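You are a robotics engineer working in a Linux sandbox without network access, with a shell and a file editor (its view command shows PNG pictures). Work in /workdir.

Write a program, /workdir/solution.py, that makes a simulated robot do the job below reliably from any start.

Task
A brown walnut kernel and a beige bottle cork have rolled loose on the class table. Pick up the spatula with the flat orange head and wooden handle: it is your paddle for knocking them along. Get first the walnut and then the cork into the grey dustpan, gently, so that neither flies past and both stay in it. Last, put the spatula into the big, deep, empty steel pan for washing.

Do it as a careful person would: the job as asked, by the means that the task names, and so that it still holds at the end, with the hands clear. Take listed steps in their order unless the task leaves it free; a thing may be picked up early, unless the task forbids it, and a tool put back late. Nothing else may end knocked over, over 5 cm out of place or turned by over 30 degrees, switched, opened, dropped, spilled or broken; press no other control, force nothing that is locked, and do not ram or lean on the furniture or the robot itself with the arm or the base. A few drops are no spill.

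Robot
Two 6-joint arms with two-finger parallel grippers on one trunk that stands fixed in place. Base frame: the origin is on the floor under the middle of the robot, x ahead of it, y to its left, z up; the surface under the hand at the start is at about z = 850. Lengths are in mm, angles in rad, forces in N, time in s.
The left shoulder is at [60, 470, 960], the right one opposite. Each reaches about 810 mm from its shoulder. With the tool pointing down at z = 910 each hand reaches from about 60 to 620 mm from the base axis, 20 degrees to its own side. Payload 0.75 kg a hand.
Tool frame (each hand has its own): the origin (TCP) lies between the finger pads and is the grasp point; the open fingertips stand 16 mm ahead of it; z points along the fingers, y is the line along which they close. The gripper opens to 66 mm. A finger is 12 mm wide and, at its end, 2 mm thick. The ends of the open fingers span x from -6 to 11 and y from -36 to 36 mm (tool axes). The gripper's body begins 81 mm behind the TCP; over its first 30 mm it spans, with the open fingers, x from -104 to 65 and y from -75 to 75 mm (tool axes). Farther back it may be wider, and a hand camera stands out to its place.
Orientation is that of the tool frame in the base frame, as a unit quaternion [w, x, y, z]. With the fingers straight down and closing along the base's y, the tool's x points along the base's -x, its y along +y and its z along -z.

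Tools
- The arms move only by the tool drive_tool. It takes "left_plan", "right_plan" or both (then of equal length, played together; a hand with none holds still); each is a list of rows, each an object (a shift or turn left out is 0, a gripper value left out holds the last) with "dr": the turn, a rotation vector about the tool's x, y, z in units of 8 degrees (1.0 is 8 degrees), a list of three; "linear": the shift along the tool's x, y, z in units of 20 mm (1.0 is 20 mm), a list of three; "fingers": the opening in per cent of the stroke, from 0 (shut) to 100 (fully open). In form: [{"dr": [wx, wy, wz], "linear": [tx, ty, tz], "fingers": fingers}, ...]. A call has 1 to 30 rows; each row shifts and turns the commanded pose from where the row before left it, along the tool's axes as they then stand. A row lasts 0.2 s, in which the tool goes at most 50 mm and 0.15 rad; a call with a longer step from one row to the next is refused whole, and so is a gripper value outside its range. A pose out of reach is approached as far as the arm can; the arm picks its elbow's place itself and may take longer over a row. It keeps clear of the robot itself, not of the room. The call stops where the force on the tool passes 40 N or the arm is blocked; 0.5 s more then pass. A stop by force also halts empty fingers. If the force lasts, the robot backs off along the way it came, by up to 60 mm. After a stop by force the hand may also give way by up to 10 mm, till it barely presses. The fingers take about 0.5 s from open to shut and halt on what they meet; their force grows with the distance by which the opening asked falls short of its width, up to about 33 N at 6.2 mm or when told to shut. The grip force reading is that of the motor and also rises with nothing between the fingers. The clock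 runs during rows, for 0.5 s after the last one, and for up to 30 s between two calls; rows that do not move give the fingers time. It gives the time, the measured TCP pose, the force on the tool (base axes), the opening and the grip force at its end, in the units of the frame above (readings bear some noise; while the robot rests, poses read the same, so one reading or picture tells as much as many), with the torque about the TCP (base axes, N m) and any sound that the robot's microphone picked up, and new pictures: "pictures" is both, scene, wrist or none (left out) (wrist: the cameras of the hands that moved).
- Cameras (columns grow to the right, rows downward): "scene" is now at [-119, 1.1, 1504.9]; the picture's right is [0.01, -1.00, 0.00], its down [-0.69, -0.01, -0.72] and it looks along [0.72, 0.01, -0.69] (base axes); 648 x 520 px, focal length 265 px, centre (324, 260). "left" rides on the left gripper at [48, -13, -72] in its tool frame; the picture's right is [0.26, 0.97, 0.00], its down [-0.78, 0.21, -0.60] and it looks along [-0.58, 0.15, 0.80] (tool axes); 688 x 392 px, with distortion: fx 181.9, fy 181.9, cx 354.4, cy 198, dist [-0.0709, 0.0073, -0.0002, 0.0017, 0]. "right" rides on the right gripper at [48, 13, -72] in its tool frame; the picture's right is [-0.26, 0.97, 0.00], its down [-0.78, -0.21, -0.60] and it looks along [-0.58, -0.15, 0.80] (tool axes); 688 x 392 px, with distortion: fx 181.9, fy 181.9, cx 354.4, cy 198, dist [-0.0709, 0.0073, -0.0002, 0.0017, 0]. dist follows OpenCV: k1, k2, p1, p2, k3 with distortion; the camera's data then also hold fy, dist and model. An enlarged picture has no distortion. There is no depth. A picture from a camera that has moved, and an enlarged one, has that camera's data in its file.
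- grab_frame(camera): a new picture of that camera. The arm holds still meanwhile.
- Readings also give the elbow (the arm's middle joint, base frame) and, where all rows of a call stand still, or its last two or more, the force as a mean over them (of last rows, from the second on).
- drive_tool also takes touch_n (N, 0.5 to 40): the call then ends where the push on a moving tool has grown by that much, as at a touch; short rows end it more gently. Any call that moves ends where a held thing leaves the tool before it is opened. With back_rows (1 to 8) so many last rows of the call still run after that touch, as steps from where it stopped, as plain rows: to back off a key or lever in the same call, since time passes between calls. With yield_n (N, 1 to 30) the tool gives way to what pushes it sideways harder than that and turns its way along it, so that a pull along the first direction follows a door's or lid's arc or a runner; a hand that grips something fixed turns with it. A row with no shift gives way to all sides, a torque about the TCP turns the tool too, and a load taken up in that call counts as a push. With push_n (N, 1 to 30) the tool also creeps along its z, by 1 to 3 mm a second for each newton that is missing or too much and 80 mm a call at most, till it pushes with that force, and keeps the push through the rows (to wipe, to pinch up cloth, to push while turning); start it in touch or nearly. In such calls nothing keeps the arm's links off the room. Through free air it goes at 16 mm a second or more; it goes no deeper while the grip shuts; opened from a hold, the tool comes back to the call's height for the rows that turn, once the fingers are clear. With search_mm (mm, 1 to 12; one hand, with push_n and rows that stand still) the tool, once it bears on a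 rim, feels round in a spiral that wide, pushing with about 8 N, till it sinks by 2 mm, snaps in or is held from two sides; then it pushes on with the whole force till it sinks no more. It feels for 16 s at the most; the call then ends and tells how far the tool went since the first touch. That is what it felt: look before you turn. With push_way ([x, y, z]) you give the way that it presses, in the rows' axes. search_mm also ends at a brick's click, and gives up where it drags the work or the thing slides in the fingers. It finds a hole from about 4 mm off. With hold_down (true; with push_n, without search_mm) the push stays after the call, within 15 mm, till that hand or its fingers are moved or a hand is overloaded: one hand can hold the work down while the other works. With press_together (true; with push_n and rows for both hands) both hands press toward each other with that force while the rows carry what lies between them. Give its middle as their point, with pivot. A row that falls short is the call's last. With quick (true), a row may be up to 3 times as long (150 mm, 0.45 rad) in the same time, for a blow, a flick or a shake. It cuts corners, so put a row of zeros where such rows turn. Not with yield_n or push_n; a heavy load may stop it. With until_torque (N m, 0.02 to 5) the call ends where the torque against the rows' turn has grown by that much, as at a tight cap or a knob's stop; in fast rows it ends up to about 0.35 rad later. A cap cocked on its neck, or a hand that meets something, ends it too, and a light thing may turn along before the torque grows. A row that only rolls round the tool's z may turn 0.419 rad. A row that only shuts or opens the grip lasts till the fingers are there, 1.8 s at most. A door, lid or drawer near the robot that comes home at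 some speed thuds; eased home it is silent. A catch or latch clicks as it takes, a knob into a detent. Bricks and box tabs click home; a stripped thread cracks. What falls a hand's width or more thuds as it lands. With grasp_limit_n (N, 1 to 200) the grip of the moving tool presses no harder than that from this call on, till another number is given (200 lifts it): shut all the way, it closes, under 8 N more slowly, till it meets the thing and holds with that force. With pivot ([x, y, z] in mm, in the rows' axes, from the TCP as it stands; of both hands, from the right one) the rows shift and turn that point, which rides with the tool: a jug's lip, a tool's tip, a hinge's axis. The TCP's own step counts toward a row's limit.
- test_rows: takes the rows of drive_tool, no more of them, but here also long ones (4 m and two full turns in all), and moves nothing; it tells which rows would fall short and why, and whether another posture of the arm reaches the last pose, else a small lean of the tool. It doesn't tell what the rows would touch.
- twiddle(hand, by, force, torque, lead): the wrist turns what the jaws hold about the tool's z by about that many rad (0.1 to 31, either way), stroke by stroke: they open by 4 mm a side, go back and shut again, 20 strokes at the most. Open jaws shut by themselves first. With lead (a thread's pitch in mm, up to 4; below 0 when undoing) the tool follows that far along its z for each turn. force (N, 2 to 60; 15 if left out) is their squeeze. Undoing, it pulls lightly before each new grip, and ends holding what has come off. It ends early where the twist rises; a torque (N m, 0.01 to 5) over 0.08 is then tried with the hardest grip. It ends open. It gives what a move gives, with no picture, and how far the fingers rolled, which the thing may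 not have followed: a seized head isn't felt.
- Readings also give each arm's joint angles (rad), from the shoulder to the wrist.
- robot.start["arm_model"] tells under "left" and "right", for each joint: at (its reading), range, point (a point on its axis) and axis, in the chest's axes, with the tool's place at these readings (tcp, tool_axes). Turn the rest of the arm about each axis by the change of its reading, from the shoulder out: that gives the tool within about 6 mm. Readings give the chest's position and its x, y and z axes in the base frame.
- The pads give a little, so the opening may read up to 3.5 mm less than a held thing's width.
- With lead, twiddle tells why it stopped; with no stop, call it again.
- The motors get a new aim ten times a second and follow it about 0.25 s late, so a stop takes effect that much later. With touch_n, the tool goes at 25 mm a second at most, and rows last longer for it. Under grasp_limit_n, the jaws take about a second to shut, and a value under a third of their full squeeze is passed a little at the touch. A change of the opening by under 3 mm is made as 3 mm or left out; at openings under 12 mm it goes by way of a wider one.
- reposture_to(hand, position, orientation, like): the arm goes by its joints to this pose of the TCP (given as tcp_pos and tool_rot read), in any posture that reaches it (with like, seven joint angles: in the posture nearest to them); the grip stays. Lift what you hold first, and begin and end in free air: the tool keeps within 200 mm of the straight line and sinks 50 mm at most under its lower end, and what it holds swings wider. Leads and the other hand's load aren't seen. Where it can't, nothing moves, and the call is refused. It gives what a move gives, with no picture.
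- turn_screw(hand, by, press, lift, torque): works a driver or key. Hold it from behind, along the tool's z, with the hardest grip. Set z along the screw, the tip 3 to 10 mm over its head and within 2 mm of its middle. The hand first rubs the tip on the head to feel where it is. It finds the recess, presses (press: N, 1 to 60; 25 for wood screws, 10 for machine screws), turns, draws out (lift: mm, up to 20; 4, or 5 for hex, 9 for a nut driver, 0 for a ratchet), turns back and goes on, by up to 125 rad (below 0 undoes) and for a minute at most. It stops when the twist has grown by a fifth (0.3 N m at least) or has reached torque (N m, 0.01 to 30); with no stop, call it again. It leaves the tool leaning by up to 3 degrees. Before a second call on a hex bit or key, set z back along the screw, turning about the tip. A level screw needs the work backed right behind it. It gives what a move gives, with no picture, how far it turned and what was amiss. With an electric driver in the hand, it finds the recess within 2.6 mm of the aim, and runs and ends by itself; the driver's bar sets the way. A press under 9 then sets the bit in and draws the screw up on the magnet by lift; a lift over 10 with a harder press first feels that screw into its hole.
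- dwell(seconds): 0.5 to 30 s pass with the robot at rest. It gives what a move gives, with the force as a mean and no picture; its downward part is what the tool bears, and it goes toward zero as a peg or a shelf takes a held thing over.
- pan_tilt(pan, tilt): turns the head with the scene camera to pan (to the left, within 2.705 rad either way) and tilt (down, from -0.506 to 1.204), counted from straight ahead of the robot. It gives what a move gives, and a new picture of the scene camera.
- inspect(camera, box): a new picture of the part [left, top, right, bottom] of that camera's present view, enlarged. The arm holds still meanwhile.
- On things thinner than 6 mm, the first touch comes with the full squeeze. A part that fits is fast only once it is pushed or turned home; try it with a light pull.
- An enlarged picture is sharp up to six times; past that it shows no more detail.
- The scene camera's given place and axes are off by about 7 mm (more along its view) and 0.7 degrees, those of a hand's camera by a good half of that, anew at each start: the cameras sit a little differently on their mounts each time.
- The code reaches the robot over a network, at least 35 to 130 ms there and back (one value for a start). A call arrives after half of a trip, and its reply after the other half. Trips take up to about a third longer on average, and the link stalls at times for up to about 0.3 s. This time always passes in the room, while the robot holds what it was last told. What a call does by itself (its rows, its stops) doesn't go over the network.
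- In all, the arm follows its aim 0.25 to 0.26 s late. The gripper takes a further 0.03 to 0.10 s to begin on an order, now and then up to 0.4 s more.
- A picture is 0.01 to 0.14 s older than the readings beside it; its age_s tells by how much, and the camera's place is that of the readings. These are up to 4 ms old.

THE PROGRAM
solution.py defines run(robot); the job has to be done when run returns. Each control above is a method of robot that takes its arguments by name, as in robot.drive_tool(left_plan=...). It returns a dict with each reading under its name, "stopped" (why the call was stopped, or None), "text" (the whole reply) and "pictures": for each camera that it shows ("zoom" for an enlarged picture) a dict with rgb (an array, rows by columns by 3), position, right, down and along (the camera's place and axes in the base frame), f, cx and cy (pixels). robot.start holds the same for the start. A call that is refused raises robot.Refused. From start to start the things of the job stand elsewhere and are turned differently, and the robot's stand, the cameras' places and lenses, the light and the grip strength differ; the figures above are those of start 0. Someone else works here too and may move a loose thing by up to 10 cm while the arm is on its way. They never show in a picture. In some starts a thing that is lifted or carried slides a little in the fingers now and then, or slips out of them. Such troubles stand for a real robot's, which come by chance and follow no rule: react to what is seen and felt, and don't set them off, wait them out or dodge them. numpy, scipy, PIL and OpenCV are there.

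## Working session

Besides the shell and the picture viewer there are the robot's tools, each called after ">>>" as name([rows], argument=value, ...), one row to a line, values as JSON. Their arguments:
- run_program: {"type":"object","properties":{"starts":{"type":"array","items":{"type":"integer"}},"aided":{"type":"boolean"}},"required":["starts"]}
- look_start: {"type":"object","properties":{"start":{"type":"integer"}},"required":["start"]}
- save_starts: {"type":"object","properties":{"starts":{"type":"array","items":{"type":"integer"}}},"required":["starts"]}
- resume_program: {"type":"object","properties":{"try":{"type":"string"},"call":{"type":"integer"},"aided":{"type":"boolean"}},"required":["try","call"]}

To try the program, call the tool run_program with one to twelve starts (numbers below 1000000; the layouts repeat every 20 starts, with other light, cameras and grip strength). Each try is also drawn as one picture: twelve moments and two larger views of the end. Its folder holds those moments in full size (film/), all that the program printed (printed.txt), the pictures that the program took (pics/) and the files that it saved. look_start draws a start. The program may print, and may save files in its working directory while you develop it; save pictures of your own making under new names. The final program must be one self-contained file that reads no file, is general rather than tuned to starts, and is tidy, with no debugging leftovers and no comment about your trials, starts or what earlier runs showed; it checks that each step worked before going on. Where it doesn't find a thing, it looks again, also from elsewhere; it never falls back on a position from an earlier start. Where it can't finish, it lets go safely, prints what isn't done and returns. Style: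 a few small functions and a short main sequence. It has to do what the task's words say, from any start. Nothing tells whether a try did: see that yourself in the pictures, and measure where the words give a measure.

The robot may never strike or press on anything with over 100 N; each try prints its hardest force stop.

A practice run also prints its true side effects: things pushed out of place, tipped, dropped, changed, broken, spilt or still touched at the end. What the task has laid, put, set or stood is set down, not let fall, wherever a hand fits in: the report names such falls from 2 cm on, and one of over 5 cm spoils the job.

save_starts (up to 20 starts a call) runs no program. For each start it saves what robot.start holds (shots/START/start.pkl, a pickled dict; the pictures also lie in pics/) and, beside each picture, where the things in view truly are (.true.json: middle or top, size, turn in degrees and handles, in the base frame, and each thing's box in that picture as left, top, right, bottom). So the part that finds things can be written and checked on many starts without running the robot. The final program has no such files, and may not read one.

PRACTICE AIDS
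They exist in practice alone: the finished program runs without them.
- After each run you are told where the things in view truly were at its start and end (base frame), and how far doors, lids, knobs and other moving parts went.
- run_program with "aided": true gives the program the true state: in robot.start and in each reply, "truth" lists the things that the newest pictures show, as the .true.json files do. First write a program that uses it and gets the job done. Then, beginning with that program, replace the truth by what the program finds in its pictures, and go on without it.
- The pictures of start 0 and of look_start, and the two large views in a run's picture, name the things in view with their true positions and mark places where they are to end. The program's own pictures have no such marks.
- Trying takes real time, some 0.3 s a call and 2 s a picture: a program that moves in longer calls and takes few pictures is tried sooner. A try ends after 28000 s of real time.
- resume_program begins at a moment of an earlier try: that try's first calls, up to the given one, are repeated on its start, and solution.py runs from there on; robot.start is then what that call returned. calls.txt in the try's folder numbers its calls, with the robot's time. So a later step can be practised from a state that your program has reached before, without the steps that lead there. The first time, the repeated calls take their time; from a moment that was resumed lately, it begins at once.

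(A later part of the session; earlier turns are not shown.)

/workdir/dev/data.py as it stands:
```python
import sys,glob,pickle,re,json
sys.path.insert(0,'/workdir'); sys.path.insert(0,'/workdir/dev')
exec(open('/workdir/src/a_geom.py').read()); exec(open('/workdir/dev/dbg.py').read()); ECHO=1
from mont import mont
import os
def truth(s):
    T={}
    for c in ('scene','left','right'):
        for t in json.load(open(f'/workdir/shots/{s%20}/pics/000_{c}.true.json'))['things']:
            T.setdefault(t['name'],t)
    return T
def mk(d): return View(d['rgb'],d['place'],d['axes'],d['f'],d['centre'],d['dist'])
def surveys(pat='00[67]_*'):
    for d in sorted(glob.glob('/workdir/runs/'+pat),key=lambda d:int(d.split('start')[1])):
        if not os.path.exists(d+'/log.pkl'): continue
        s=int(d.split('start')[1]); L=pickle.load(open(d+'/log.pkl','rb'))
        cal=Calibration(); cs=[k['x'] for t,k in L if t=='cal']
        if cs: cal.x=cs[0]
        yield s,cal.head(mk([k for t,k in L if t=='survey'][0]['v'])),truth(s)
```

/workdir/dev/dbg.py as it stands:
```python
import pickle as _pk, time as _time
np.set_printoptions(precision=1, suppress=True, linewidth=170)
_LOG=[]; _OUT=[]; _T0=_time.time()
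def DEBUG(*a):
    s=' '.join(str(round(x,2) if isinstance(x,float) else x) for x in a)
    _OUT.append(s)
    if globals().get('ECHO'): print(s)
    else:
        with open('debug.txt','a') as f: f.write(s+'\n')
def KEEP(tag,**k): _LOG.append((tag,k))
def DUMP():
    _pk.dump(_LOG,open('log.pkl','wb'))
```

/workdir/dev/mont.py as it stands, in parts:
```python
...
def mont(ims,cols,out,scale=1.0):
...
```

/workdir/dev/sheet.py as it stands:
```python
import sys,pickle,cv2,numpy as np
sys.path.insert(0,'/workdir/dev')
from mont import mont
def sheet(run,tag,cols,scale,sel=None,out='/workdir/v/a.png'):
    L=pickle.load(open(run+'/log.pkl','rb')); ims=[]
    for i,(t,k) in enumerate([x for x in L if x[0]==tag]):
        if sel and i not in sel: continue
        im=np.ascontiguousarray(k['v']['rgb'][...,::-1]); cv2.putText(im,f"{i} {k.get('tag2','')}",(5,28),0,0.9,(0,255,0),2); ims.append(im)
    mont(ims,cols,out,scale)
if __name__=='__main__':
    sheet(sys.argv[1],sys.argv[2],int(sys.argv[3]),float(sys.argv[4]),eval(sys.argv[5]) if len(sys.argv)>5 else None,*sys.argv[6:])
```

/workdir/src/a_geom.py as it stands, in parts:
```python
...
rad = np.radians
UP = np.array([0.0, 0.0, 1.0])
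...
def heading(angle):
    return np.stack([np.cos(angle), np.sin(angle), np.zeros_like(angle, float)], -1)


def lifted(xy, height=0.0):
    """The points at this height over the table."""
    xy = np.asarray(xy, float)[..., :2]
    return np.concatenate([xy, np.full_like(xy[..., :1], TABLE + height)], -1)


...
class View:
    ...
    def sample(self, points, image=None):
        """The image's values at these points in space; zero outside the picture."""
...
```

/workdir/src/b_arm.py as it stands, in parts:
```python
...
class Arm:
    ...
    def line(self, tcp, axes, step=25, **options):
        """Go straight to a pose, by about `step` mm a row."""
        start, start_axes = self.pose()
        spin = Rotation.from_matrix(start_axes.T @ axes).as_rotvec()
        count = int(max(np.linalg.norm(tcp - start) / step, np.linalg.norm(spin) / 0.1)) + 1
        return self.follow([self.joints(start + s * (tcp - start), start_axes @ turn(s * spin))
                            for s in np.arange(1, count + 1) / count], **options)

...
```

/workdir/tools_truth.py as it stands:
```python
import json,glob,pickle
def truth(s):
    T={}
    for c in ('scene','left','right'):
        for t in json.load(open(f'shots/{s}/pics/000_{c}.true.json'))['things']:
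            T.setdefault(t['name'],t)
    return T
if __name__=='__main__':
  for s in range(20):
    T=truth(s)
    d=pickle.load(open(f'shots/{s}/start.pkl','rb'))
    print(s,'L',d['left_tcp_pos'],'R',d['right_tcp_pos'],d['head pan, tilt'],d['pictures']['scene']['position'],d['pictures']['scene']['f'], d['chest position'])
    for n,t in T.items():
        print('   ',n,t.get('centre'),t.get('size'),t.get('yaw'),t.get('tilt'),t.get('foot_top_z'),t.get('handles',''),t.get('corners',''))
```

```bash
cd /workdir; python3 tools_truth.py; cat shots/0/pics/*scene*.true.json 2>/dev/null | head -80; ls shots/0 shots/0/pics runs runs/005_start0
```

```text
0 L [274.8, 94.9, 1136.3] R [311.5, -169.5, 1136.4] [0.012, 0.768] [-1.1900e+02  1.1000e+00  1.5049e+03] 264.9 [-0.1, -0.0, 960.0]
    dough spatula [432.0, -61.0, 856.0] [235.0, 52.0, 9.0] -69.0 0 [851.0, 860.0]  
    walnut kernel [494.0, 129.0, 855.0] [30.0, 22.0, 14.0] 57.0 23 [842.0, 869.0]  
    dustpan [587.0, 290.0, 883.0] [343.0, 245.0, 64.0] 180.0 0 [851.0, 915.0] [[706.0, 289.0, 900.0]] 
    bottle cork [557.0, -48.0, 865.0] [26.0, 26.0, 30.0] 115.0 0 [850.0, 880.0]  
    deep steel pan [503.0, -309.0, 901.0] [259.0, 194.0, 100.0] 5.0 0 [851.0, 951.0]  
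    baking mat [550.0, 53.0, 851.0] None None None None  [[300.0, -292.0, 851.0], [799.0, -292.0, 851.0], [800.0, 398.0, 851.0], [300.0, 398.0, 851.0]]
1 L [295.4, 195.7, 1137.2] R [281.9, -68.6, 1135.3] [-0.066, 0.73] [-117.3   -5.9 1508.2] 297.7 [-0.0, 0.1, 960.0]
    dough spatula [341.0, -27.0, 856.0] [235.0, 52.0, 9.0] -175.0 0 [851.0, 860.0]  
    walnut kernel [359.0, 110.0, 855.0] [30.0, 22.0, 14.0] -174.0 23 [842.0, 869.0]  
    dustpan [537.0, 290.0, 883.0] [343.0, 245.0, 64.0] 180.0 0 [851.0, 915.0] [[656.0, 290.0, 900.0]] 
    bottle cork [450.0, 80.0, 865.0] [26.0, 26.0, 30.0] -180.0 0 [850.0, 880.0]  
    deep steel pan [500.0, -250.0, 901.0] [259.0, 194.0, 100.0] -90.0 0 [851.0, 951.0]  
    baking mat [500.0, 53.0, 851.0] None None None None  [[250.0, -292.0, 851.0], [750.0, -292.0, 851.0], [750.0, 398.0, 851.0], [250.0, 398.0, 851.0]]
2 L [265.2, 118.4, 1136.1] R [281.0, -73.9, 1135.6] [-0.003, 0.974] [-1.3110e+02 -2.0000e-01  1.4879e+03] 269.0 [-0.2, 0.0, 959.9]
    dough spatula [298.0, -166.0, 856.0] [235.0, 52.0, 9.0] 93.0 0 [851.0, 860.0]  
    walnut kernel [412.0, 136.0, 855.0] [30.0, 22.0, 14.0] -169.0 24 [841.0, 869.0]  
    dustpan [537.0, 290.0, 883.0] [343.0, 245.0, 64.0] 180.0 0 [851.0, 915.0] [[656.0, 290.0, 900.0]] 
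    bottle cork [482.0, 121.0, 865.0] [26.0, 26.0, 30.0] -91.0 0 [850.0, 880.0]  
    deep steel pan [565.0, -309.0, 901.0] [259.0, 194.0, 100.0] -79.0 0 [851.0, 951.0]  
    baking mat [500.0, 53.0, 851.0] None None None None  [[250.0, -292.0, 851.0], [749.0, -290.0, 851.0], [750.0, 398.0, 851.0], [250.0, 398.0, 851.0]]
3 L [283.1, 66.4, 1134.9] R [261.6, -124.3, 1136.6] [-0.211, 0.782] [-121.6  -18.2 1503.6] 283.9 [-0.0, 0.0, 959.9]
    dough spatula [302.0, -183.0, 856.0] [235.0, 52.0, 9.0] -96.0 2 [850.0, 862.0]  
    walnut kernel [339.0, 77.0, 856.0] [30.0, 22.0, 14.0] 165.0 20 [843.0, 868.0]  
    dustpan [588.0, 190.0, 883.0] [343.0, 245.0, 64.0] 180.0 0 [851.0, 915.0] [[706.0, 190.0, 900.0]] 
    bottle cork [456.0, 5.0, 865.0] [26.0, 26.0, 30.0] 75.0 0 [850.0, 880.0]  
    deep steel pan [522.0, -263.0, 901.0] [259.0, 194.0, 100.0] -157.0 0 [851.0, 951.0]  
    baking mat [550.0, -47.0, 851.0] None None None None  [[300.0, -392.0, 851.0], [800.0, -392.0, 851.0], [800.0, 297.0, 851.0], [300.0, 298.0, 851.0]]
4 L [312.4, 168.1, 1136.2] R [277.3, -84.4, 1135.8] [-0.019, 0.789] [-120.1   -1.6 1502.9] 322.9 [-0.0, 0.3, 960.0]
    dough spatula [391.0, -19.0, 856.0] [235.0, 52.0, 9.0] -19.0 0 [851.0, 860.0]  
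    walnut kernel [422.0, 98.0, 856.0] [30.0, 22.0, 14.0] 61.0 18 [843.0, 868.0]  
    dustpan [588.0, 340.0, 883.0] [343.0, 245.0, 64.0] 180.0 0 [851.0, 915.0] [[706.0, 340.0, 900.0]] 
    bottle cork [474.0, 116.0, 865.0] [26.0, 26.0, 30.0] -144.0 0 [850.0, 880.0]  
    deep steel pan [598.0, -255.0, 901.0] [259.0, 194.0, 100.0] 108.0 0 [851.0, 951.0]  
    baking mat [550.0, 103.0, 851.0] None None None None  [[300.0, -242.0, 851.0], [800.0, -242.0, 851.0], [800.0, 448.0, 851.0], [300.0, 448.0, 851.0]]
5 L [276.3, 90.3, 1136.0] R [266.0, -115.8, 1136.6] [-0.072, 0.817] [-121.8   -6.1 1500.6] 315.1 [0.0, -0.1, 960.0]
    dough spatula [406.0, -46.0, 856.0] [235.0, 52.0, 9.0] 0.0 0 [851.0, 860.0]  
    walnut kernel [417.0, 34.0, 855.0] [30.0, 22.0, 14.0] 156.0 23 [842.0, 869.0]  
    dustpan [607.0, 274.0, 883.0] [343.0, 245.0, 64.0] -1.0 0 [851.0, 915.0] [[489.0, 277.0, 900.0]] 
    bottle cork [529.0, 40.0, 865.0] [26.0, 26.0, 30.0] 131.0 0 [850.0, 880.0]  
    deep steel pan [648.0, -330.0, 901.0] [259.0, 194.0, 100.0] -167.0 0 [851.0, 951.0]  
    baking mat [600.0, 53.0, 851.0] None None None None  [[350.0, -292.0, 851.0], [850.0, -292.0, 851.0], [850.0, 398.0, 851.0], [350.0, 398.0, 851.0]]
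6 L [281.6, 215.7, 1158.9] R [278.4, -82.4, 1136.2] [0.066, 0.813] [-121.6    5.7 1500.8] 318.7 [0.0, -0.2, 960.1]
    dough spatula [301.0, -16.0, 856.0] [235.0, 52.0, 9.0] -112.0 0 [851.0, 861.0]  
    walnut kernel [371.0, 174.0, 856.0] [30.0, 22.0, 14.0] -38.0 18 [843.0, 868.0]  
    dustpan [502.0, 366.0, 883.0] [343.0, 245.0, 64.0] 176.0 0 [851.0, 915.0] [[620.0, 357.0, 900.0]] 
    bottle cork [531.0, 161.0, 865.0] [26.0, 26.0, 30.0] -114.0 0 [850.0, 880.0]  
    deep steel pan [592.0, -244.0, 901.0] [259.0, 194.0, 100.0] -83.0 0 [851.0, 951.0]  
    baking mat [500.0, 103.0, 851.0] None None None None  [[250.0, -242.0, 851.0], [750.0, -242.0, 851.0], [750.0, 448.0, 851.0], [250.0, 448.0, 851.0]]
7 L [264.4, 119.9, 1136.4] R [275.2, -92.4, 1136.1] [-0.007, 0.833] [-1.2240e+02 -6.0000e-01  1.4992e+03] 289.9 [-0.0, 0.1, 959.9]
    dough spatula [329.0, -95.0, 856.0] [235.0, 52.0, 9.0] -53.0 0 [851.0, 860.0]  
    walnut kernel [453.0, 108.0, 856.0] [30.0, 22.0, 14.0] 132.0 19 [843.0, 868.0]  
    dustpan [453.0, 290.0, 883.0] [343.0, 245.0, 64.0] 172.0 0 [851.0, 915.0] [[571.0, 272.0, 900.0]] 
    bottle cork [606.0, 75.0, 865.0] [26.0, 26.0, 30.0] 85.0 0 [850.0, 880.0]  
    deep steel pan [588.0, -302.0, 901.0] [259.0, 194.0, 100.0] 124.0 0 [851.0, 951.0]  
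    baking mat [550.0, 53.0, 851.0] None None None None  [[300.0, -292.0, 851.0], [800.0, -292.0, 851.0], [800.0, 398.0, 851.0], [300.0, 398.0, 851.0]]
8 L [297.5, 192.9, 1137.3] R [281.2, -72.7, 1135.3] [0.131, 0.644] [-114.3   12.2 1516.1] 258.5 [0.0, -0.0, 959.9]
    dough spatula [484.0, -30.0, 856.0] [235.0, 52.0, 9.0] 152.0 0 [851.0, 860.0]  
    walnut kernel [567.0, 173.0, 856.0] [30.0, 22.0, 14.0] -123.0 18 [843.0, 868.0]  
    dustpan [533.0, 352.0, 883.0] [343.0, 245.0, 64.0] -1.0 0 [851.0, 915.0] [[414.0, 354.0, 900.0]] 
    bottle cork [558.0, 80.0, 865.0] [26.0, 26.0, 30.0] 28.0 0 [850.0, 880.0]  
    deep steel pan [654.0, -313.0, 901.0] [259.0, 194.0, 100.0] 177.0 0 [851.0, 951.0]  
9 L [258.3, 132.4, 1136.0] R [272.0, -100.7, 1135.8] [0.016, 0.916] [-1.2740e+02  1.3000e+00  1.4924e+03] 302.8 [-0.1, -0.1, 960.0]
    dough spatula [342.0, -80.0, 856.0] [235.0, 52.0, 9.0] -85.0 0 [851.0, 860.0]  
    walnut kernel [338.0, 161.0, 855.0] [30.0, 22.0, 14.0] -19.0 23 [842.0, 869.0]  
    dustpan [547.0, 357.0, 883.0] [343.0, 245.0, 64.0] -179.0 0 [851.0, 915.0] [[666.0, 358.0, 900.0]] 
    bottle cork [330.0, 75.0, 865.0] [26.0, 26.0, 30.0] 96.0 0 [850.0, 880.0]  
    deep steel pan [523.0, -311.0, 901.0] [259.0, 194.0, 100.0] -97.0 0 [851.0, 951.0]  
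    baking mat [500.0, 103.0, 851.0] None None None None  [[250.0, -242.0, 851.0], [750.0, -242.0, 851.0], [750.0, 448.0, 851.0], [250.0, 448.0, 851.0]]
10 L [280.6, 75.4, 1136.0] R [290.9, -202.2, 1173.5] [-0.079, 0.702] [-116.1   -7.1 1510.8] 279.8 [-0.1, -0.2, 960.0]
    dough spatula [326.0, -155.0, 856.0] [235.0, 52.0, 9.0] -82.0 0 [851.0, 860.0]  
    walnut kernel [305.0, 69.0, 856.0] [30.0, 22.0, 14.0] -149.0 19 [843.0, 868.0]  
    dustpan [582.0, 193.0, 883.0] [343.0, 245.0, 64.0] -173.0 0 [851.0, 915.0] [[700.0, 207.0, 900.0]] 
    bottle cork [559.0, -27.0, 865.0] [26.0, 26.0, 30.0] 60.0 0 [850.0, 880.0]  
    deep steel pan [596.0, -445.0, 901.0] [259.0, 194.0, 100.0] -70.0 0 [851.0, 951.0]  
    baking mat [550.0, -47.0, 851.0] None None None None  [[300.0, -392.0, 851.0], [800.0, -392.0, 851.0], [800.0, 298.0, 851.0], [300.0, 298.0, 851.0]]
11 L [283.3, 63.4, 1135.8] R [286.5, -209.4, 1137.5] [-0.049, 0.857] [-124.    -4.1 1497.1] 273.6 [-0.0, -0.1, 960.0]
    dough spatula [394.0, -113.0, 856.0] [235.0, 52.0, 9.0] 3.0 0 [851.0, 860.0]  
    walnut kernel [319.0, -33.0, 855.0] [30.0, 22.0, 14.0] -95.0 24 [841.0, 869.0]  
    dustpan [588.0, 190.0, 883.0] [343.0, 245.0, 64.0] 180.0 0 [851.0, 915.0] [[706.0, 190.0, 900.0]] 
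    bottle cork [456.0, 19.0, 865.0] [26.0, 26.0, 30.0] -80.0 0 [850.0, 880.0]  
    deep steel pan [547.0, -458.0, 901.0] [259.0, 194.0, 100.0] -135.0 0 [851.0, 951.0]  
    baking mat [550.0, -47.0, 851.0] None None None None  [[300.0, -392.0, 851.0], [800.0, -392.0, 851.0], [800.0, 298.0, 851.0], [300.0, 298.0, 851.0]]
12 L [267.1, 113.7, 1136.4] R [264.4, -119.9, 1136.8] [-0.051, 0.852] [-123.7   -4.1 1497.6] 258.9 [-0.0, -0.3, 960.1]
    dough spatula [319.0, -65.0, 856.0] [235.0, 52.0, 9.0] -79.0 0 [851.0, 860.0]  
    walnut kernel [338.0, 184.0, 856.0] [30.0, 22.0, 14.0] -31.0 18 [843.0, 868.0]  
    dustpan [588.0, 290.0, 883.0] [343.0, 245.0, 64.0] 180.0 0 [851.0, 915.0] [[706.0, 289.0, 900.0]] 
    bottle cork [618.0, 87.0, 865.0] [26.0, 26.0, 30.0] -174.0 0 [850.0, 880.0]  
    deep steel pan [627.0, -317.0, 901.0] [259.0, 194.0, 100.0] -66.0 0 [851.0, 951.0]  
    baking mat [550.0, 53.0, 851.0] None None None None  [[300.0, -292.0, 851.0], [800.0, -292.0, 851.0], [800.0, 398.0, 851.0], [300.0, 398.0, 851.0]]
13 L [275.8, 91.3, 1136.1] R [269.6, -107.3, 1135.7] [-0.136, 0.796] [-121.3  -11.7 1502.3] 317.3 [-0.0, 0.2, 960.0]
    dough spatula [300.0, -92.0, 856.0] [235.0, 52.0, 9.0] 161.0 0 [851.0, 860.0]  
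    walnut kernel [352.0, 33.0, 855.0] [30.0, 22.0, 14.0] -2.0 23 [842.0, 869.0]  
    dustpan [492.0, 225.0, 883.0] [343.0, 245.0, 64.0] 8.0 0 [851.0, 915.0] [[375.0, 208.0, 900.0]] 
    bottle cork [399.0, 22.0, 865.0] [26.0, 26.0, 30.0] 64.0 0 [850.0, 880.0]  
    deep steel pan [432.0, -359.0, 901.0] [259.0, 194.0, 100.0] 147.0 0 [851.0, 951.0]  
    baking mat [500.0, 3.0, 851.0] None None None None  [[250.0, -342.0, 851.0], [750.0, -342.0, 851.0], [750.0, 348.0, 851.0], [250.0, 348.0, 851.0]]
14 L [304.8, 180.8, 1136.8] R [267.4, -112.4, 1136.2] [0.021, 0.963] [-130.4    1.6 1488.7] 275.6 [0.1, -0.0, 960.0]
    dough spatula [401.0, -11.0, 856.0] [235.0, 52.0, 9.0] 180.0 0 [851.0, 860.0]  
    walnut kernel [513.0, 133.0, 856.0] [30.0, 22.0, 14.0] 72.0 18 [843.0, 868.0]  
    dustpan [587.0, 290.0, 883.0] [343.0, 245.0, 64.0] 180.0 0 [851.0, 915.0] [[706.0, 289.0, 900.0]] 
    bottle cork [572.0, 26.0, 865.0] [26.0, 26.0, 30.0] -91.0 0 [850.0, 880.0]  
    deep steel pan [519.0, -313.0, 901.0] [259.0, 194.0, 100.0] 178.0 0 [851.0, 951.0]  
    baking mat [550.0, 53.0, 851.0] None None None None  [[300.0, -292.0, 851.0], [800.0, -292.0, 851.0], [800.0, 398.0, 851.0], [300.0, 398.0, 851.0]]
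15 L [283.1, 64.5, 1136.0] R [264.2, -119.0, 1135.7] [0.087, 0.925] [-128.2    6.8 1491.7] 304.3 [0.1, 0.1, 959.9]
    dough spatula [483.0, -144.0, 856.0] [235.0, 52.0, 9.0] -157.0 0 [851.0, 860.0]  
    walnut kernel [447.0, 25.0, 855.0] [30.0, 22.0, 14.0] 140.0 23 [842.0, 869.0]  
    dustpan [574.0, 252.0, 883.0] [343.0, 245.0, 64.0] 174.0 0 [851.0, 915.0] [[692.0, 240.0, 900.0]] 
    bottle cork [578.0, 17.0, 865.0] [26.0, 26.0, 30.0] -60.0 0 [850.0, 880.0]  
    deep steel pan [647.0, -416.0, 901.0] [259.0, 194.0, 100.0] 84.0 0 [851.0, 951.0]  
    baking mat [600.0, 3.0, 851.0] None None None None  [[350.0, -342.0, 851.0], [850.0, -342.0, 851.0], [850.0, 348.0, 851.0], [350.0, 348.0, 851.0]]
16 L [279.7, 78.6, 1136.0] R [256.3, -135.9, 1137.0] [-0.052, 0.836] [-122.8   -4.3 1498.9] 298.0 [-0.0, 0.1, 959.8]
    dough spatula [314.0, -100.0, 856.0] [235.0, 52.0, 9.0] -80.0 0 [851.0, 860.0]  
    walnut kernel [311.0, 60.0, 855.0] [30.0, 22.0, 14.0] -115.0 24 [841.0, 869.0]  
    dustpan [533.0, 252.0, 883.0] [343.0, 245.0, 64.0] 171.0 0 [851.0, 915.0] [[650.0, 234.0, 900.0]] 
    bottle cork [551.0, 38.0, 866.0] [26.0, 26.0, 30.0] -39.0 0 [851.0, 881.0]  
    deep steel pan [492.0, -340.0, 901.0] [259.0, 194.0, 100.0] -92.0 0 [851.0, 951.0]  
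    baking mat [500.0, 3.0, 851.0] None None None None  [[250.0, -342.0, 851.0], [750.0, -342.0, 851.0], [750.0, 348.0, 851.0], [251.0, 346.0, 851.0]]
17 L [274.8, 93.3, 1136.5] R [258.0, -132.6, 1136.8] [-0.061, 0.86] [-124.2   -5.1 1496.9] 309.1 [0.0, -0.1, 959.9]
    dough spatula [315.0, -104.0, 856.0] [235.0, 52.0, 9.0] -96.0 0 [851.0, 860.0]  
    walnut kernel [387.0, 34.0, 856.0] [30.0, 22.0, 14.0] -154.0 18 [843.0, 868.0]  
    dustpan [523.0, 239.0, 883.0] [343.0, 245.0, 64.0] 170.0 0 [851.0, 915.0] [[640.0, 219.0, 900.0]] 
    bottle cork [522.0, 10.0, 865.0] [26.0, 26.0, 30.0] 108.0 0 [850.0, 880.0]  
    deep steel pan [541.0, -367.0, 901.0] [259.0, 194.0, 100.0] -169.0 0 [851.0, 951.0]  
    baking mat [550.0, 3.0, 851.0] None None None None  [[300.0, -342.0, 851.0], [800.0, -342.0, 851.0], [800.0, 348.0, 851.0], [300.0, 348.0, 851.0]]
18 L [310.5, 171.5, 1161.8] R [267.7, -111.4, 1136.1] [-0.002, 0.735] [-1.1750e+02 -2.0000e-01  1.5077e+03] 310.6 [0.1, 0.1, 960.0]
    dough spatula [332.0, -56.0, 856.0] [235.0, 52.0, 9.0] 3.0 0 [851.0, 860.0]  
    walnut kernel [400.0, 21.0, 856.0] [30.0, 22.0, 14.0] 56.0 27 [841.0, 870.0]  
    dustpan [453.0, 235.0, 883.0] [343.0, 245.0, 64.0] -179.0 0 [851.0, 915.0] [[572.0, 237.0, 900.0]] 
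    bottle cork [309.0, 28.0, 865.0] [26.0, 26.0, 30.0] 97.0 0 [850.0, 880.0]  
    deep steel pan [590.0, -210.0, 901.0] [259.0, 194.0, 100.0] -95.0 0 [851.0, 951.0]  
    baking mat [500.0, 3.0, 851.0] None None None None  [[250.0, -342.0, 851.0], [750.0, -342.0, 851.0], [750.0, 348.0, 851.0], [251.0, 347.0, 851.0]]
19 L [278.9, 80.4, 1136.1] R [257.6, -133.4, 1136.9] [-0.194, 0.831] [-123.9  -16.2 1499.3] 287.4 [0.1, -0.1, 959.9]
    dough spatula [441.0, -127.0, 856.0] [235.0, 52.0, 9.0] -175.0 0 [851.0, 860.0]  
    walnut kernel [459.0, 10.0, 855.0] [30.0, 22.0, 14.0] -174.0 23 [842.0, 869.0]  
    dustpan [637.0, 190.0, 883.0] [343.0, 245.0, 64.0] 180.0 0 [851.0, 915.0] [[756.0, 190.0, 900.0]] 
    bottle cork [550.0, -20.0, 865.0] [26.0, 26.0, 30.0] -180.0 0 [850.0, 880.0]  
    deep steel pan [600.0, -350.0, 901.0] [259.0, 194.0, 100.0] -90.0 0 [851.0, 951.0]  
{"time_s": 0.0, "things": [{"name": "dough spatula", "centre": [432.0, -61.0, 856.0], "size": [235.0, 52.0, 9.0], "yaw": -69.0, "tilt": 0, "foot_top_z": [851.0, 860.0], "box": [311, 270, 383, 297]}, {"name": "walnut kernel", "centre": [494.0, 129.0, 855.0], "size": [30.0, 22.0, 14.0], "yaw": 57.0, "tilt": 23, "foot_top_z": [842.0, 869.0]}, {"name": "dustpan", "centre": [587.0, 290.0, 883.0], "size": [343.0, 245.0, 64.0], "yaw": 180.0, "tilt": 0, "foot_top_z": [851.0, 915.0], "handles": [[706.0, 289.0, 900.0]], "box": [197, 233, 283, 289]}, {"name": "bottle cork", "centre": [557.0, -48.0, 865.0], "size": [26.0, 26.0, 30.0], "yaw": 115.0, "tilt": 0, "foot_top_z": [850.0, 880.0], "box": [337, 250, 345, 261]}, {"name": "deep steel pan", "centre": [503.0, -309.0, 901.0], "size": [259.0, 194.0, 100.0], "yaw": 5.0, "tilt": 0, "foot_top_z": [851.0, 951.0], "box": [383, 222, 478, 302]}, {"name": "baking mat", "centre":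 [550.0, 53.0, 851.0], "corners": [[300.0, -292.0, 851.0], [799.0, -292.0, 851.0], [800.0, 398.0, 851.0], [300.0, 398.0, 851.0]], "top_z": 851.0, "own_corners": [[300.0, 398.0, 851.0], [300.0, -292.0, 851.0], [799.0, -292.0, 851.0], [800.0, 398.0, 851.0]], "lies_open": 1.0, "box": [188, 218, 430, 322]}]}runs:
002_start0
003_start0
003_start21
004_start0
004_start21
005_start0
006_start20
006_start21
006_start22
006_start23
006_start24
006_start25
006_start26
006_start27
006_start28
006_start29
006_start30
006_start31
007_start32
007_start33
007_start34
007_start35
007_start36
007_start37
007_start38
007_start39

runs/005_start0:
calls.txt
debug.txt
film
film.png
log.pkl
pics
printed.txt
solution.py

shots/0:
pics
start.pkl

shots/0/pics:
000_left.json
000_left.png
000_left.true.json
000_right.json
000_right.png
000_right.true.json
000_scene.json
000_scene.png
000_scene.true.json
```

```bash
cd /workdir; cat dev/mont.py; cat dev/e5.py; cat runs/005_start0/debug.txt | cut -c1-260; python3 dev/sheet.py runs/005_start0 hand 3 0.75 "[5,6,7,8,9,10,11,12,13]" v/a.png; python3 dev/sheet.py runs/005_start0 look 4 0.6 "[0,2,3,5,7,9,10,11]" v/b.png
```

```text
import sys,cv2,numpy as np
def mont(ims,cols,out,scale=1.0):
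    ims=[cv2.imread(i) if isinstance(i,str) else i for i in ims]
    ims=[cv2.resize(i,None,fx=scale,fy=scale,interpolation=cv2.INTER_AREA if scale<1 else cv2.INTER_CUBIC) if scale!=1 else i for i in ims]
    h=max(i.shape[0] for i in ims); w=max(i.shape[1] for i in ims)
    rows=(len(ims)+cols-1)//cols
    M=np.zeros((rows*h,cols*w,3),np.uint8)
    for k,i in enumerate(ims):
        if i.ndim==2: i=np.dstack([i]*3)
        M[k//cols*h:k//cols*h+i.shape[0],k%cols*w:k%cols*w+i.shape[1]]=i
    cv2.imwrite(out,M)
if __name__=='__main__':
    mont(sys.argv[4:],int(sys.argv[2]),sys.argv[1],float(sys.argv[3]))
def run(robot):
    try: run2(robot)
    finally: DUMP()
def run2(robot):
    t0=_time.time()
    cal=Calibration(); L,R=Arm(robot,'left',cal),Arm(robot,'right',cal)
    for a in (L,R): a.reposture(rad([0,-25,87,0,115,0]))
    head=Head(robot,cal); ov=head.survey(); KEEP('survey',v=vars(ov),wide=vars(head.wide))
    for a,q in ((L,[40,5,75,0,100,40]),(R,[45,5,75,0,100,45])):
        a.reposture(rad(q)); v=a.picture(); KEEP('hand',v=vars(v),q=a.q,side=a.side); cal.update(a.side,a.q,v,ov)
    KEEP('cal',x=cal.x)
    DEBUG('real',t0,_time.time())
sight left 140 149 1.7
sight left 187 188 7.7
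sight left 143 144 3.4
sight left 131 131 0.9
sight left 80 85 2.4
at grasp [ 0.6  0.4 -0.6] [-1.1  1.2 -5.5]
pre t 36.7 spat in hand [-37.   -0.7  50.6] yaw/tilt -69.0 0 [851.0, 860.0] | wal [494.0, 129.0, 855.0] 23 cork [557.0, -48.0, 865.0] 0 dp [587.0, 290.0, 883.0] gap 43.0
TIP [-127.     0.   126.1] 50.21 centre [-36.7   0.   50.9]
shut t 38.2 spat in hand [-36.6   2.3  50.8] yaw/tilt -71.0 0 [852.0, 861.0] | wal [494.0, 129.0, 855.0] 23 cork [557.0, -48.0, 865.0] 0 dp [587.0, 290.0, 883.0] gap 14.6
lifted t 41.8 spat in hand [-36.3   2.9  50.3] yaw/tilt -71.0 0 [997.0, 1007.0] | wal [494.0, 129.0, 855.0] 23 cork [557.0, -48.0, 865.0] 0 dp [587.0, 290.0, 883.0] gap 14.6
push walnut kernel -178.22 129.06 [  48.8   20.4   63.3  -41.2   64.8 -121.5] [ 68.9   5.9 101.5 -54.1  63.7 -87.3]
sight left 99 101 3.2
down [-0.2 -0.2 -0.2]
down t 51.8 spat in hand [-30.3  -0.3  52.7] yaw/tilt 99.0 90 [858.0, 1094.0] | wal [494.0, 129.0, 855.0] 23 cork [557.0, -48.0, 865.0] 0 dp [587.0, 290.0, 883.0] gap 14.6
mid t 57.1 spat in hand [-30.1  -1.5  52.5] yaw/tilt 48.0 91 [859.0, 1095.0] | wal [455.0, 132.0, 855.0] 21 cork [557.0, -48.0, 865.0] 0 dp [587.0, 290.0, 883.0] gap 14.6
z errs [0.6 0.2 1.6 0.4 2.3 2.4 1.6 3.1]
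end t 62.2 spat in hand [-29.9  -1.6  53.9] yaw/tilt 24.0 91 [861.0, 1097.0] | wal [388.0, 134.0, 855.0] 18 cork [557.0, -48.0, 865.0] 0 dp [587.0, 290.0, 883.0] gap 14.6
sight left 87 90 1.2
push walnut kernel 101.21 118.26 [ 34.6   1.6  89.3  40.4  55.5 122.8] [ 11.4 -11.7 121.6  54.7  60.   88.1]
sight left 139 140 1.2
down [-0.4  1.4  0.7]
down t 83.2 spat in hand [-31.9  -4.4  52.2] yaw/tilt -23.0 91 [858.0, 1094.0] | wal [388.0, 134.0, 855.0] 18 cork [557.0, -48.0, 865.0] 0 dp [587.0, 290.0, 883.0] gap 14.6
mid t 88.2 spat in hand [-34.3  -4.6  53.1] yaw/tilt -35.0 90 [856.0, 1092.0] | wal [375.0, 175.0, 856.0] 23 cork [557.0, -48.0, 865.0] 0 dp [587.0, 290.0, 883.0] gap 14.6
z errs [-1.5 -1.7  1.8  1.1 -0.8  1.   1.8  1.6]
end t 93.3 spat in hand [-34.7  -4.3  53.5] yaw/tilt -14.0 90 [856.0, 1092.0] | wal [365.0, 245.0, 857.0] 37 cork [557.0, -48.0, 865.0] 0 dp [587.0, 290.0, 883.0] gap 14.6
sight left 147 150 0.4
push walnut kernel 14.42 180.69 [ 69.5 -11.8 104.1 -50.3  83.1 -91.3] [  35.2    8.    98.6  -51.5   48.  -102.7]
sight left 141 142 0.8
down [-0.9 -2.3 -0.8]
down t 114.6 spat in hand [-30.8   1.2  57.4] yaw/tilt 10.0 93 [855.0, 1090.0] | wal [365.0, 245.0, 857.0] 37 cork [557.0, -48.0, 865.0] 0 dp [587.0, 290.0, 883.0] gap 14.6
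mid t 120.9 spat in hand [-39.4   1.2  45.3] yaw/tilt -167.0 79 [859.0, 1092.0] | wal [365.0, 245.0, 857.0] 37 cork [557.0, -48.0, 865.0] 0 dp [588.0, 290.0, 883.0] gap 14.6
z errs [ 0.6 -0.4  0.5 -0.   0.4 -0.3 -0.7 -1.9  0.3  1.  -1.4]
end t 128.6 spat in hand [-42.2   2.1  41.5] yaw/tilt -167.0 74 [865.0, 1093.0] | wal [494.0, 287.0, 860.0] 18 cork [557.0, -48.0, 865.0] 0 dp [597.0, 292.0, 883.0] gap 14.9
sight left 80 81 0.2
push bottle cork 148.06 90.74 [  51.9   35.8   48.5  -31.9   35.3 -144. ] [ 58.1  14.6 100.4 -86.2  23.1 -82.1]
sight left 35 37 0.6
down [ 4.3 -2.5 25.8]
down t 144.3 spat in hand [-37.3  -0.   39.2] yaw/tilt -16.0 91 [879.0, 1114.0] | wal [494.0, 287.0, 860.0] 18 cork [557.0, -50.0, 864.0] 1 dp [597.0, 292.0, 883.0] gap 14.9
mid t 148.9 spat in hand [-12.9   0.7  55.5] yaw/tilt -32.0 123 [879.0, 1082.0] | wal [494.0, 287.0, 860.0] 18 cork [573.0, -60.0, 865.0] 1 dp [597.0, 291.0, 883.0] gap 14.9
z errs [ 22.2  13.8  -7.4 -23.  -16.  -10.4]
end t 153.2 spat in hand [-2.2  0.3 59.4] yaw/tilt -32.0 134 [898.0, 1074.0] | wal [494.0, 287.0, 860.0] 18 cork [571.0, -56.0, 865.0] 0 dp [597.0, 291.0, 883.0] gap 14.9
sight left 89 90 0.3
push bottle cork 147.2 251.03 [48.9  nan  nan  nan  nan  nan] [  62.4   -0.7  109.8  -44.7   32.1 -119.7]
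```

View /workdir/v/a.png

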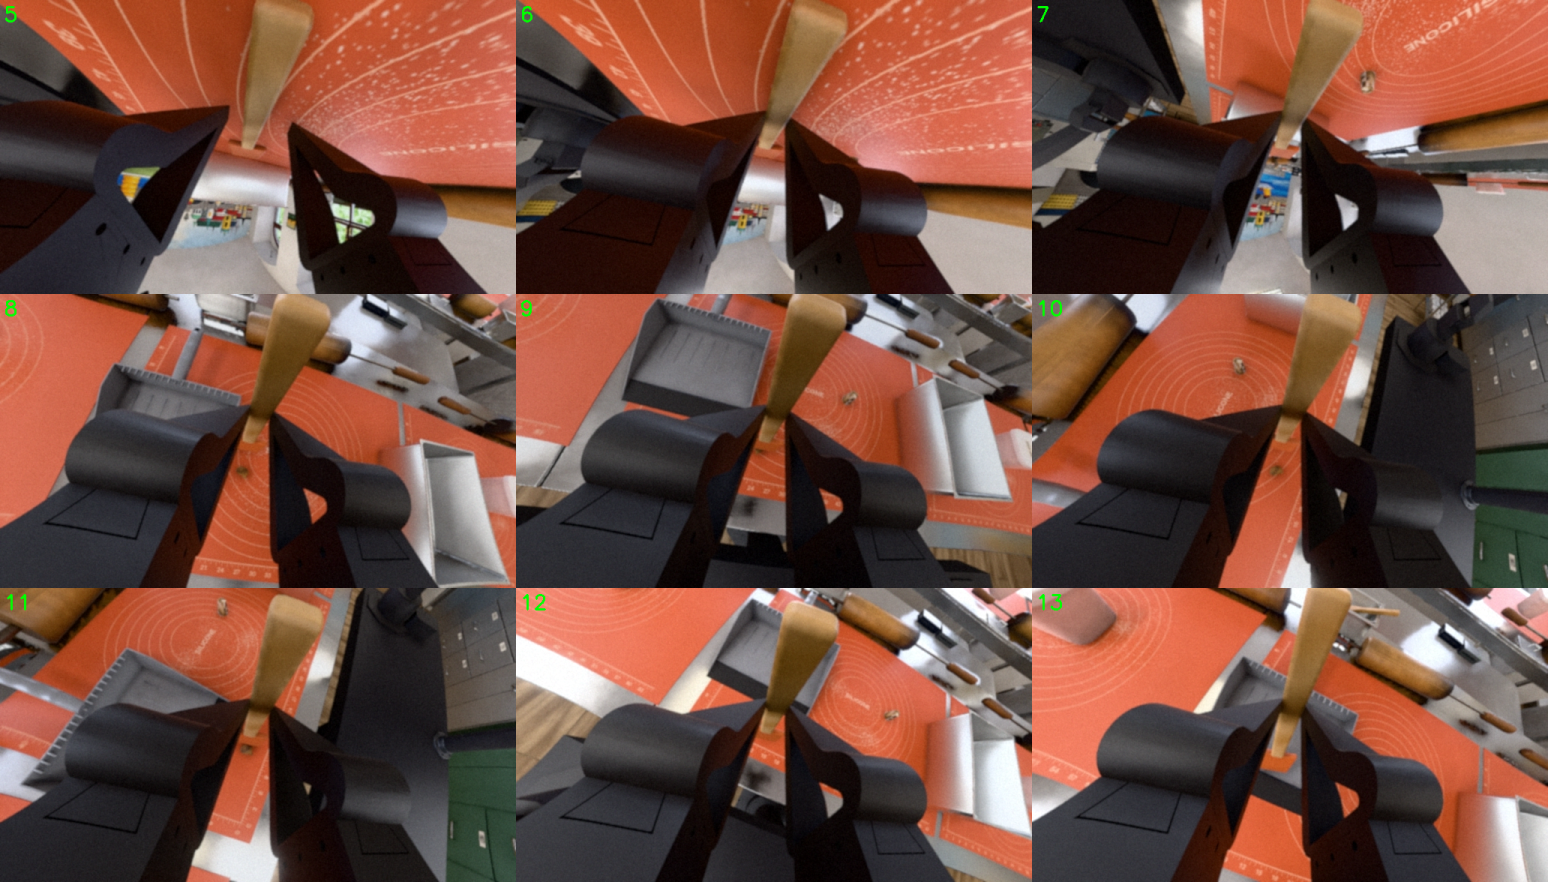

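View /workdir/v/b.png

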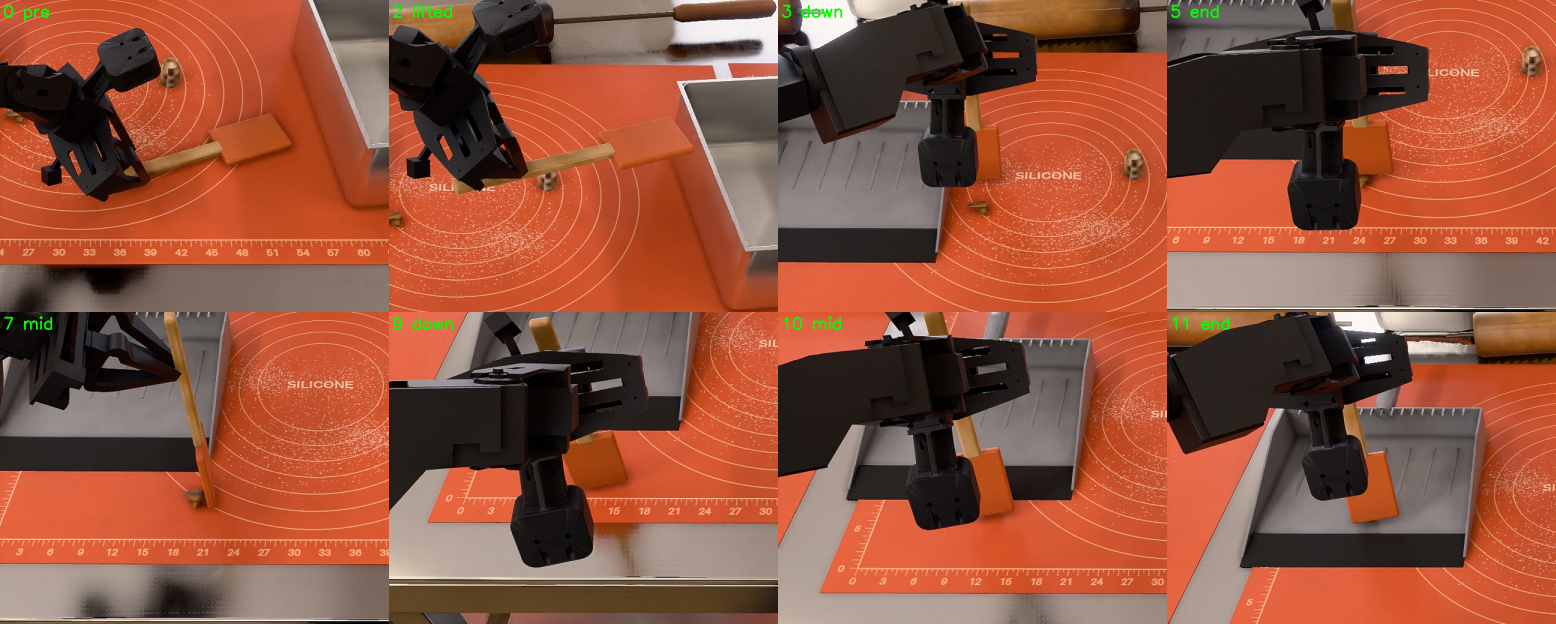

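```bash
cd /workdir; cat > /tmp/t1.py <<'E'
exec(open('/workdir/dev/data.py').read())
L=pickle.load(open('runs/005_start0/log.pkl','rb'))
H=[k for t,k in L if t=='hand']; K=[k for t,k in L if t=='look']
ims=[cv2.resize(H[i]['v']['rgb'][0:260,270:480,::-1],None,fx=2.4,fy=2.4,interpolation=cv2.INTER_CUBIC) for i in (6,9,13)]
ims.append(cv2.resize(K[0]['v']['rgb'][90:350,200:500,::-1],None,fx=2.4,fy=2.4,interpolation=cv2.INTER_CUBIC)[:,200:704])
ims.append(cv2.resize(K[7]['v']['rgb'][100:360,230:440,::-1],None,fx=2.4,fy=2.4,interpolation=cv2.INTER_CUBIC))
ims.append(cv2.resize(K[3]['v']['rgb'][180:440,438:648,::-1],None,fx=2.4,fy=2.4,interpolation=cv2.INTER_CUBIC))
mont(ims,3,'v/a.png')
E
python3 /tmp/t1.py
```

```text
(no output)
```

View /workdir/v/a.png

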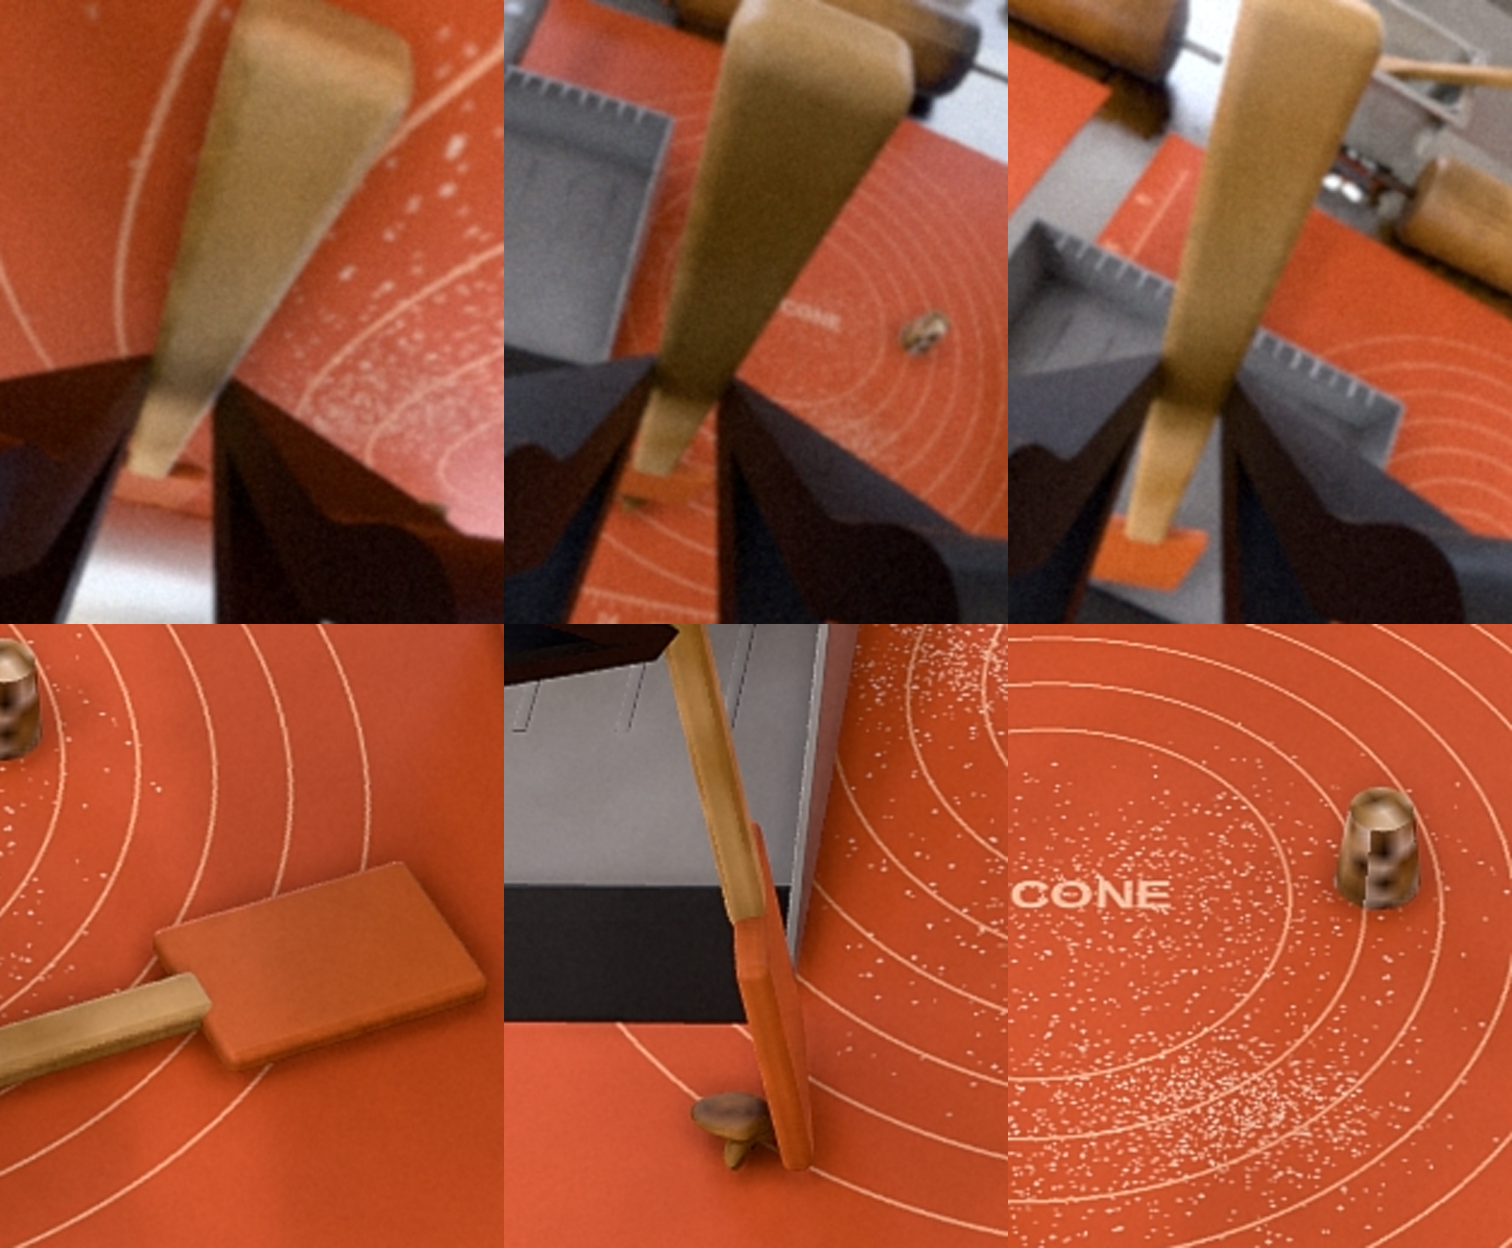

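```bash
cd /workdir; cat > /tmp/t2.py <<'E'
exec(open('/workdir/dev/data.py').read())
L=pickle.load(open('runs/005_start0/log.pkl','rb'))
K=[k for t,k in L if t=='look']
v=mk(K[0]['v'])
a=heading(rad(-69.)); w=heading(rad(21.)); c=np.array([432,-61,851.])
ims=[]
for h in (9,0):
    g=c+UP*h+a*np.arange(-130,130,0.2)[None,:,None]-w*np.arange(-40,40,0.2)[:,None,None]
    im=v.sample(g)[...,::-1].copy()
    for x in range(-130,130,10): cv2.line(im,(int((x+130)*5),0),(int((x+130)*5),12 if x%50 else 30),(255,255,255),1)
    for y in range(-40,40,10): cv2.line(im,(1285,int((y+40)*5)),(1300,int((y+40)*5)),(255,255,255),1)
    ims.append(im)
S={s:(vv,T) for s,vv,T in surveys()}
for s in (25,31,34):
    vv,T=S[s]; t=T['dough spatula']; a=heading(rad(t['yaw'])); w=heading(rad(t['yaw']+90)); c=lifted(t['centre'],8)
    g=c+a*np.arange(-130,130,0.2)[None,:,None]-w*np.arange(-30,30,0.2)[:,None,None]
    ims.append(vv.sample(g)[...,::-1].copy())
cv2.imwrite('v/a.png',np.vstack(ims))
E
python3 /tmp/t2.py
```

```text
(no output)
```

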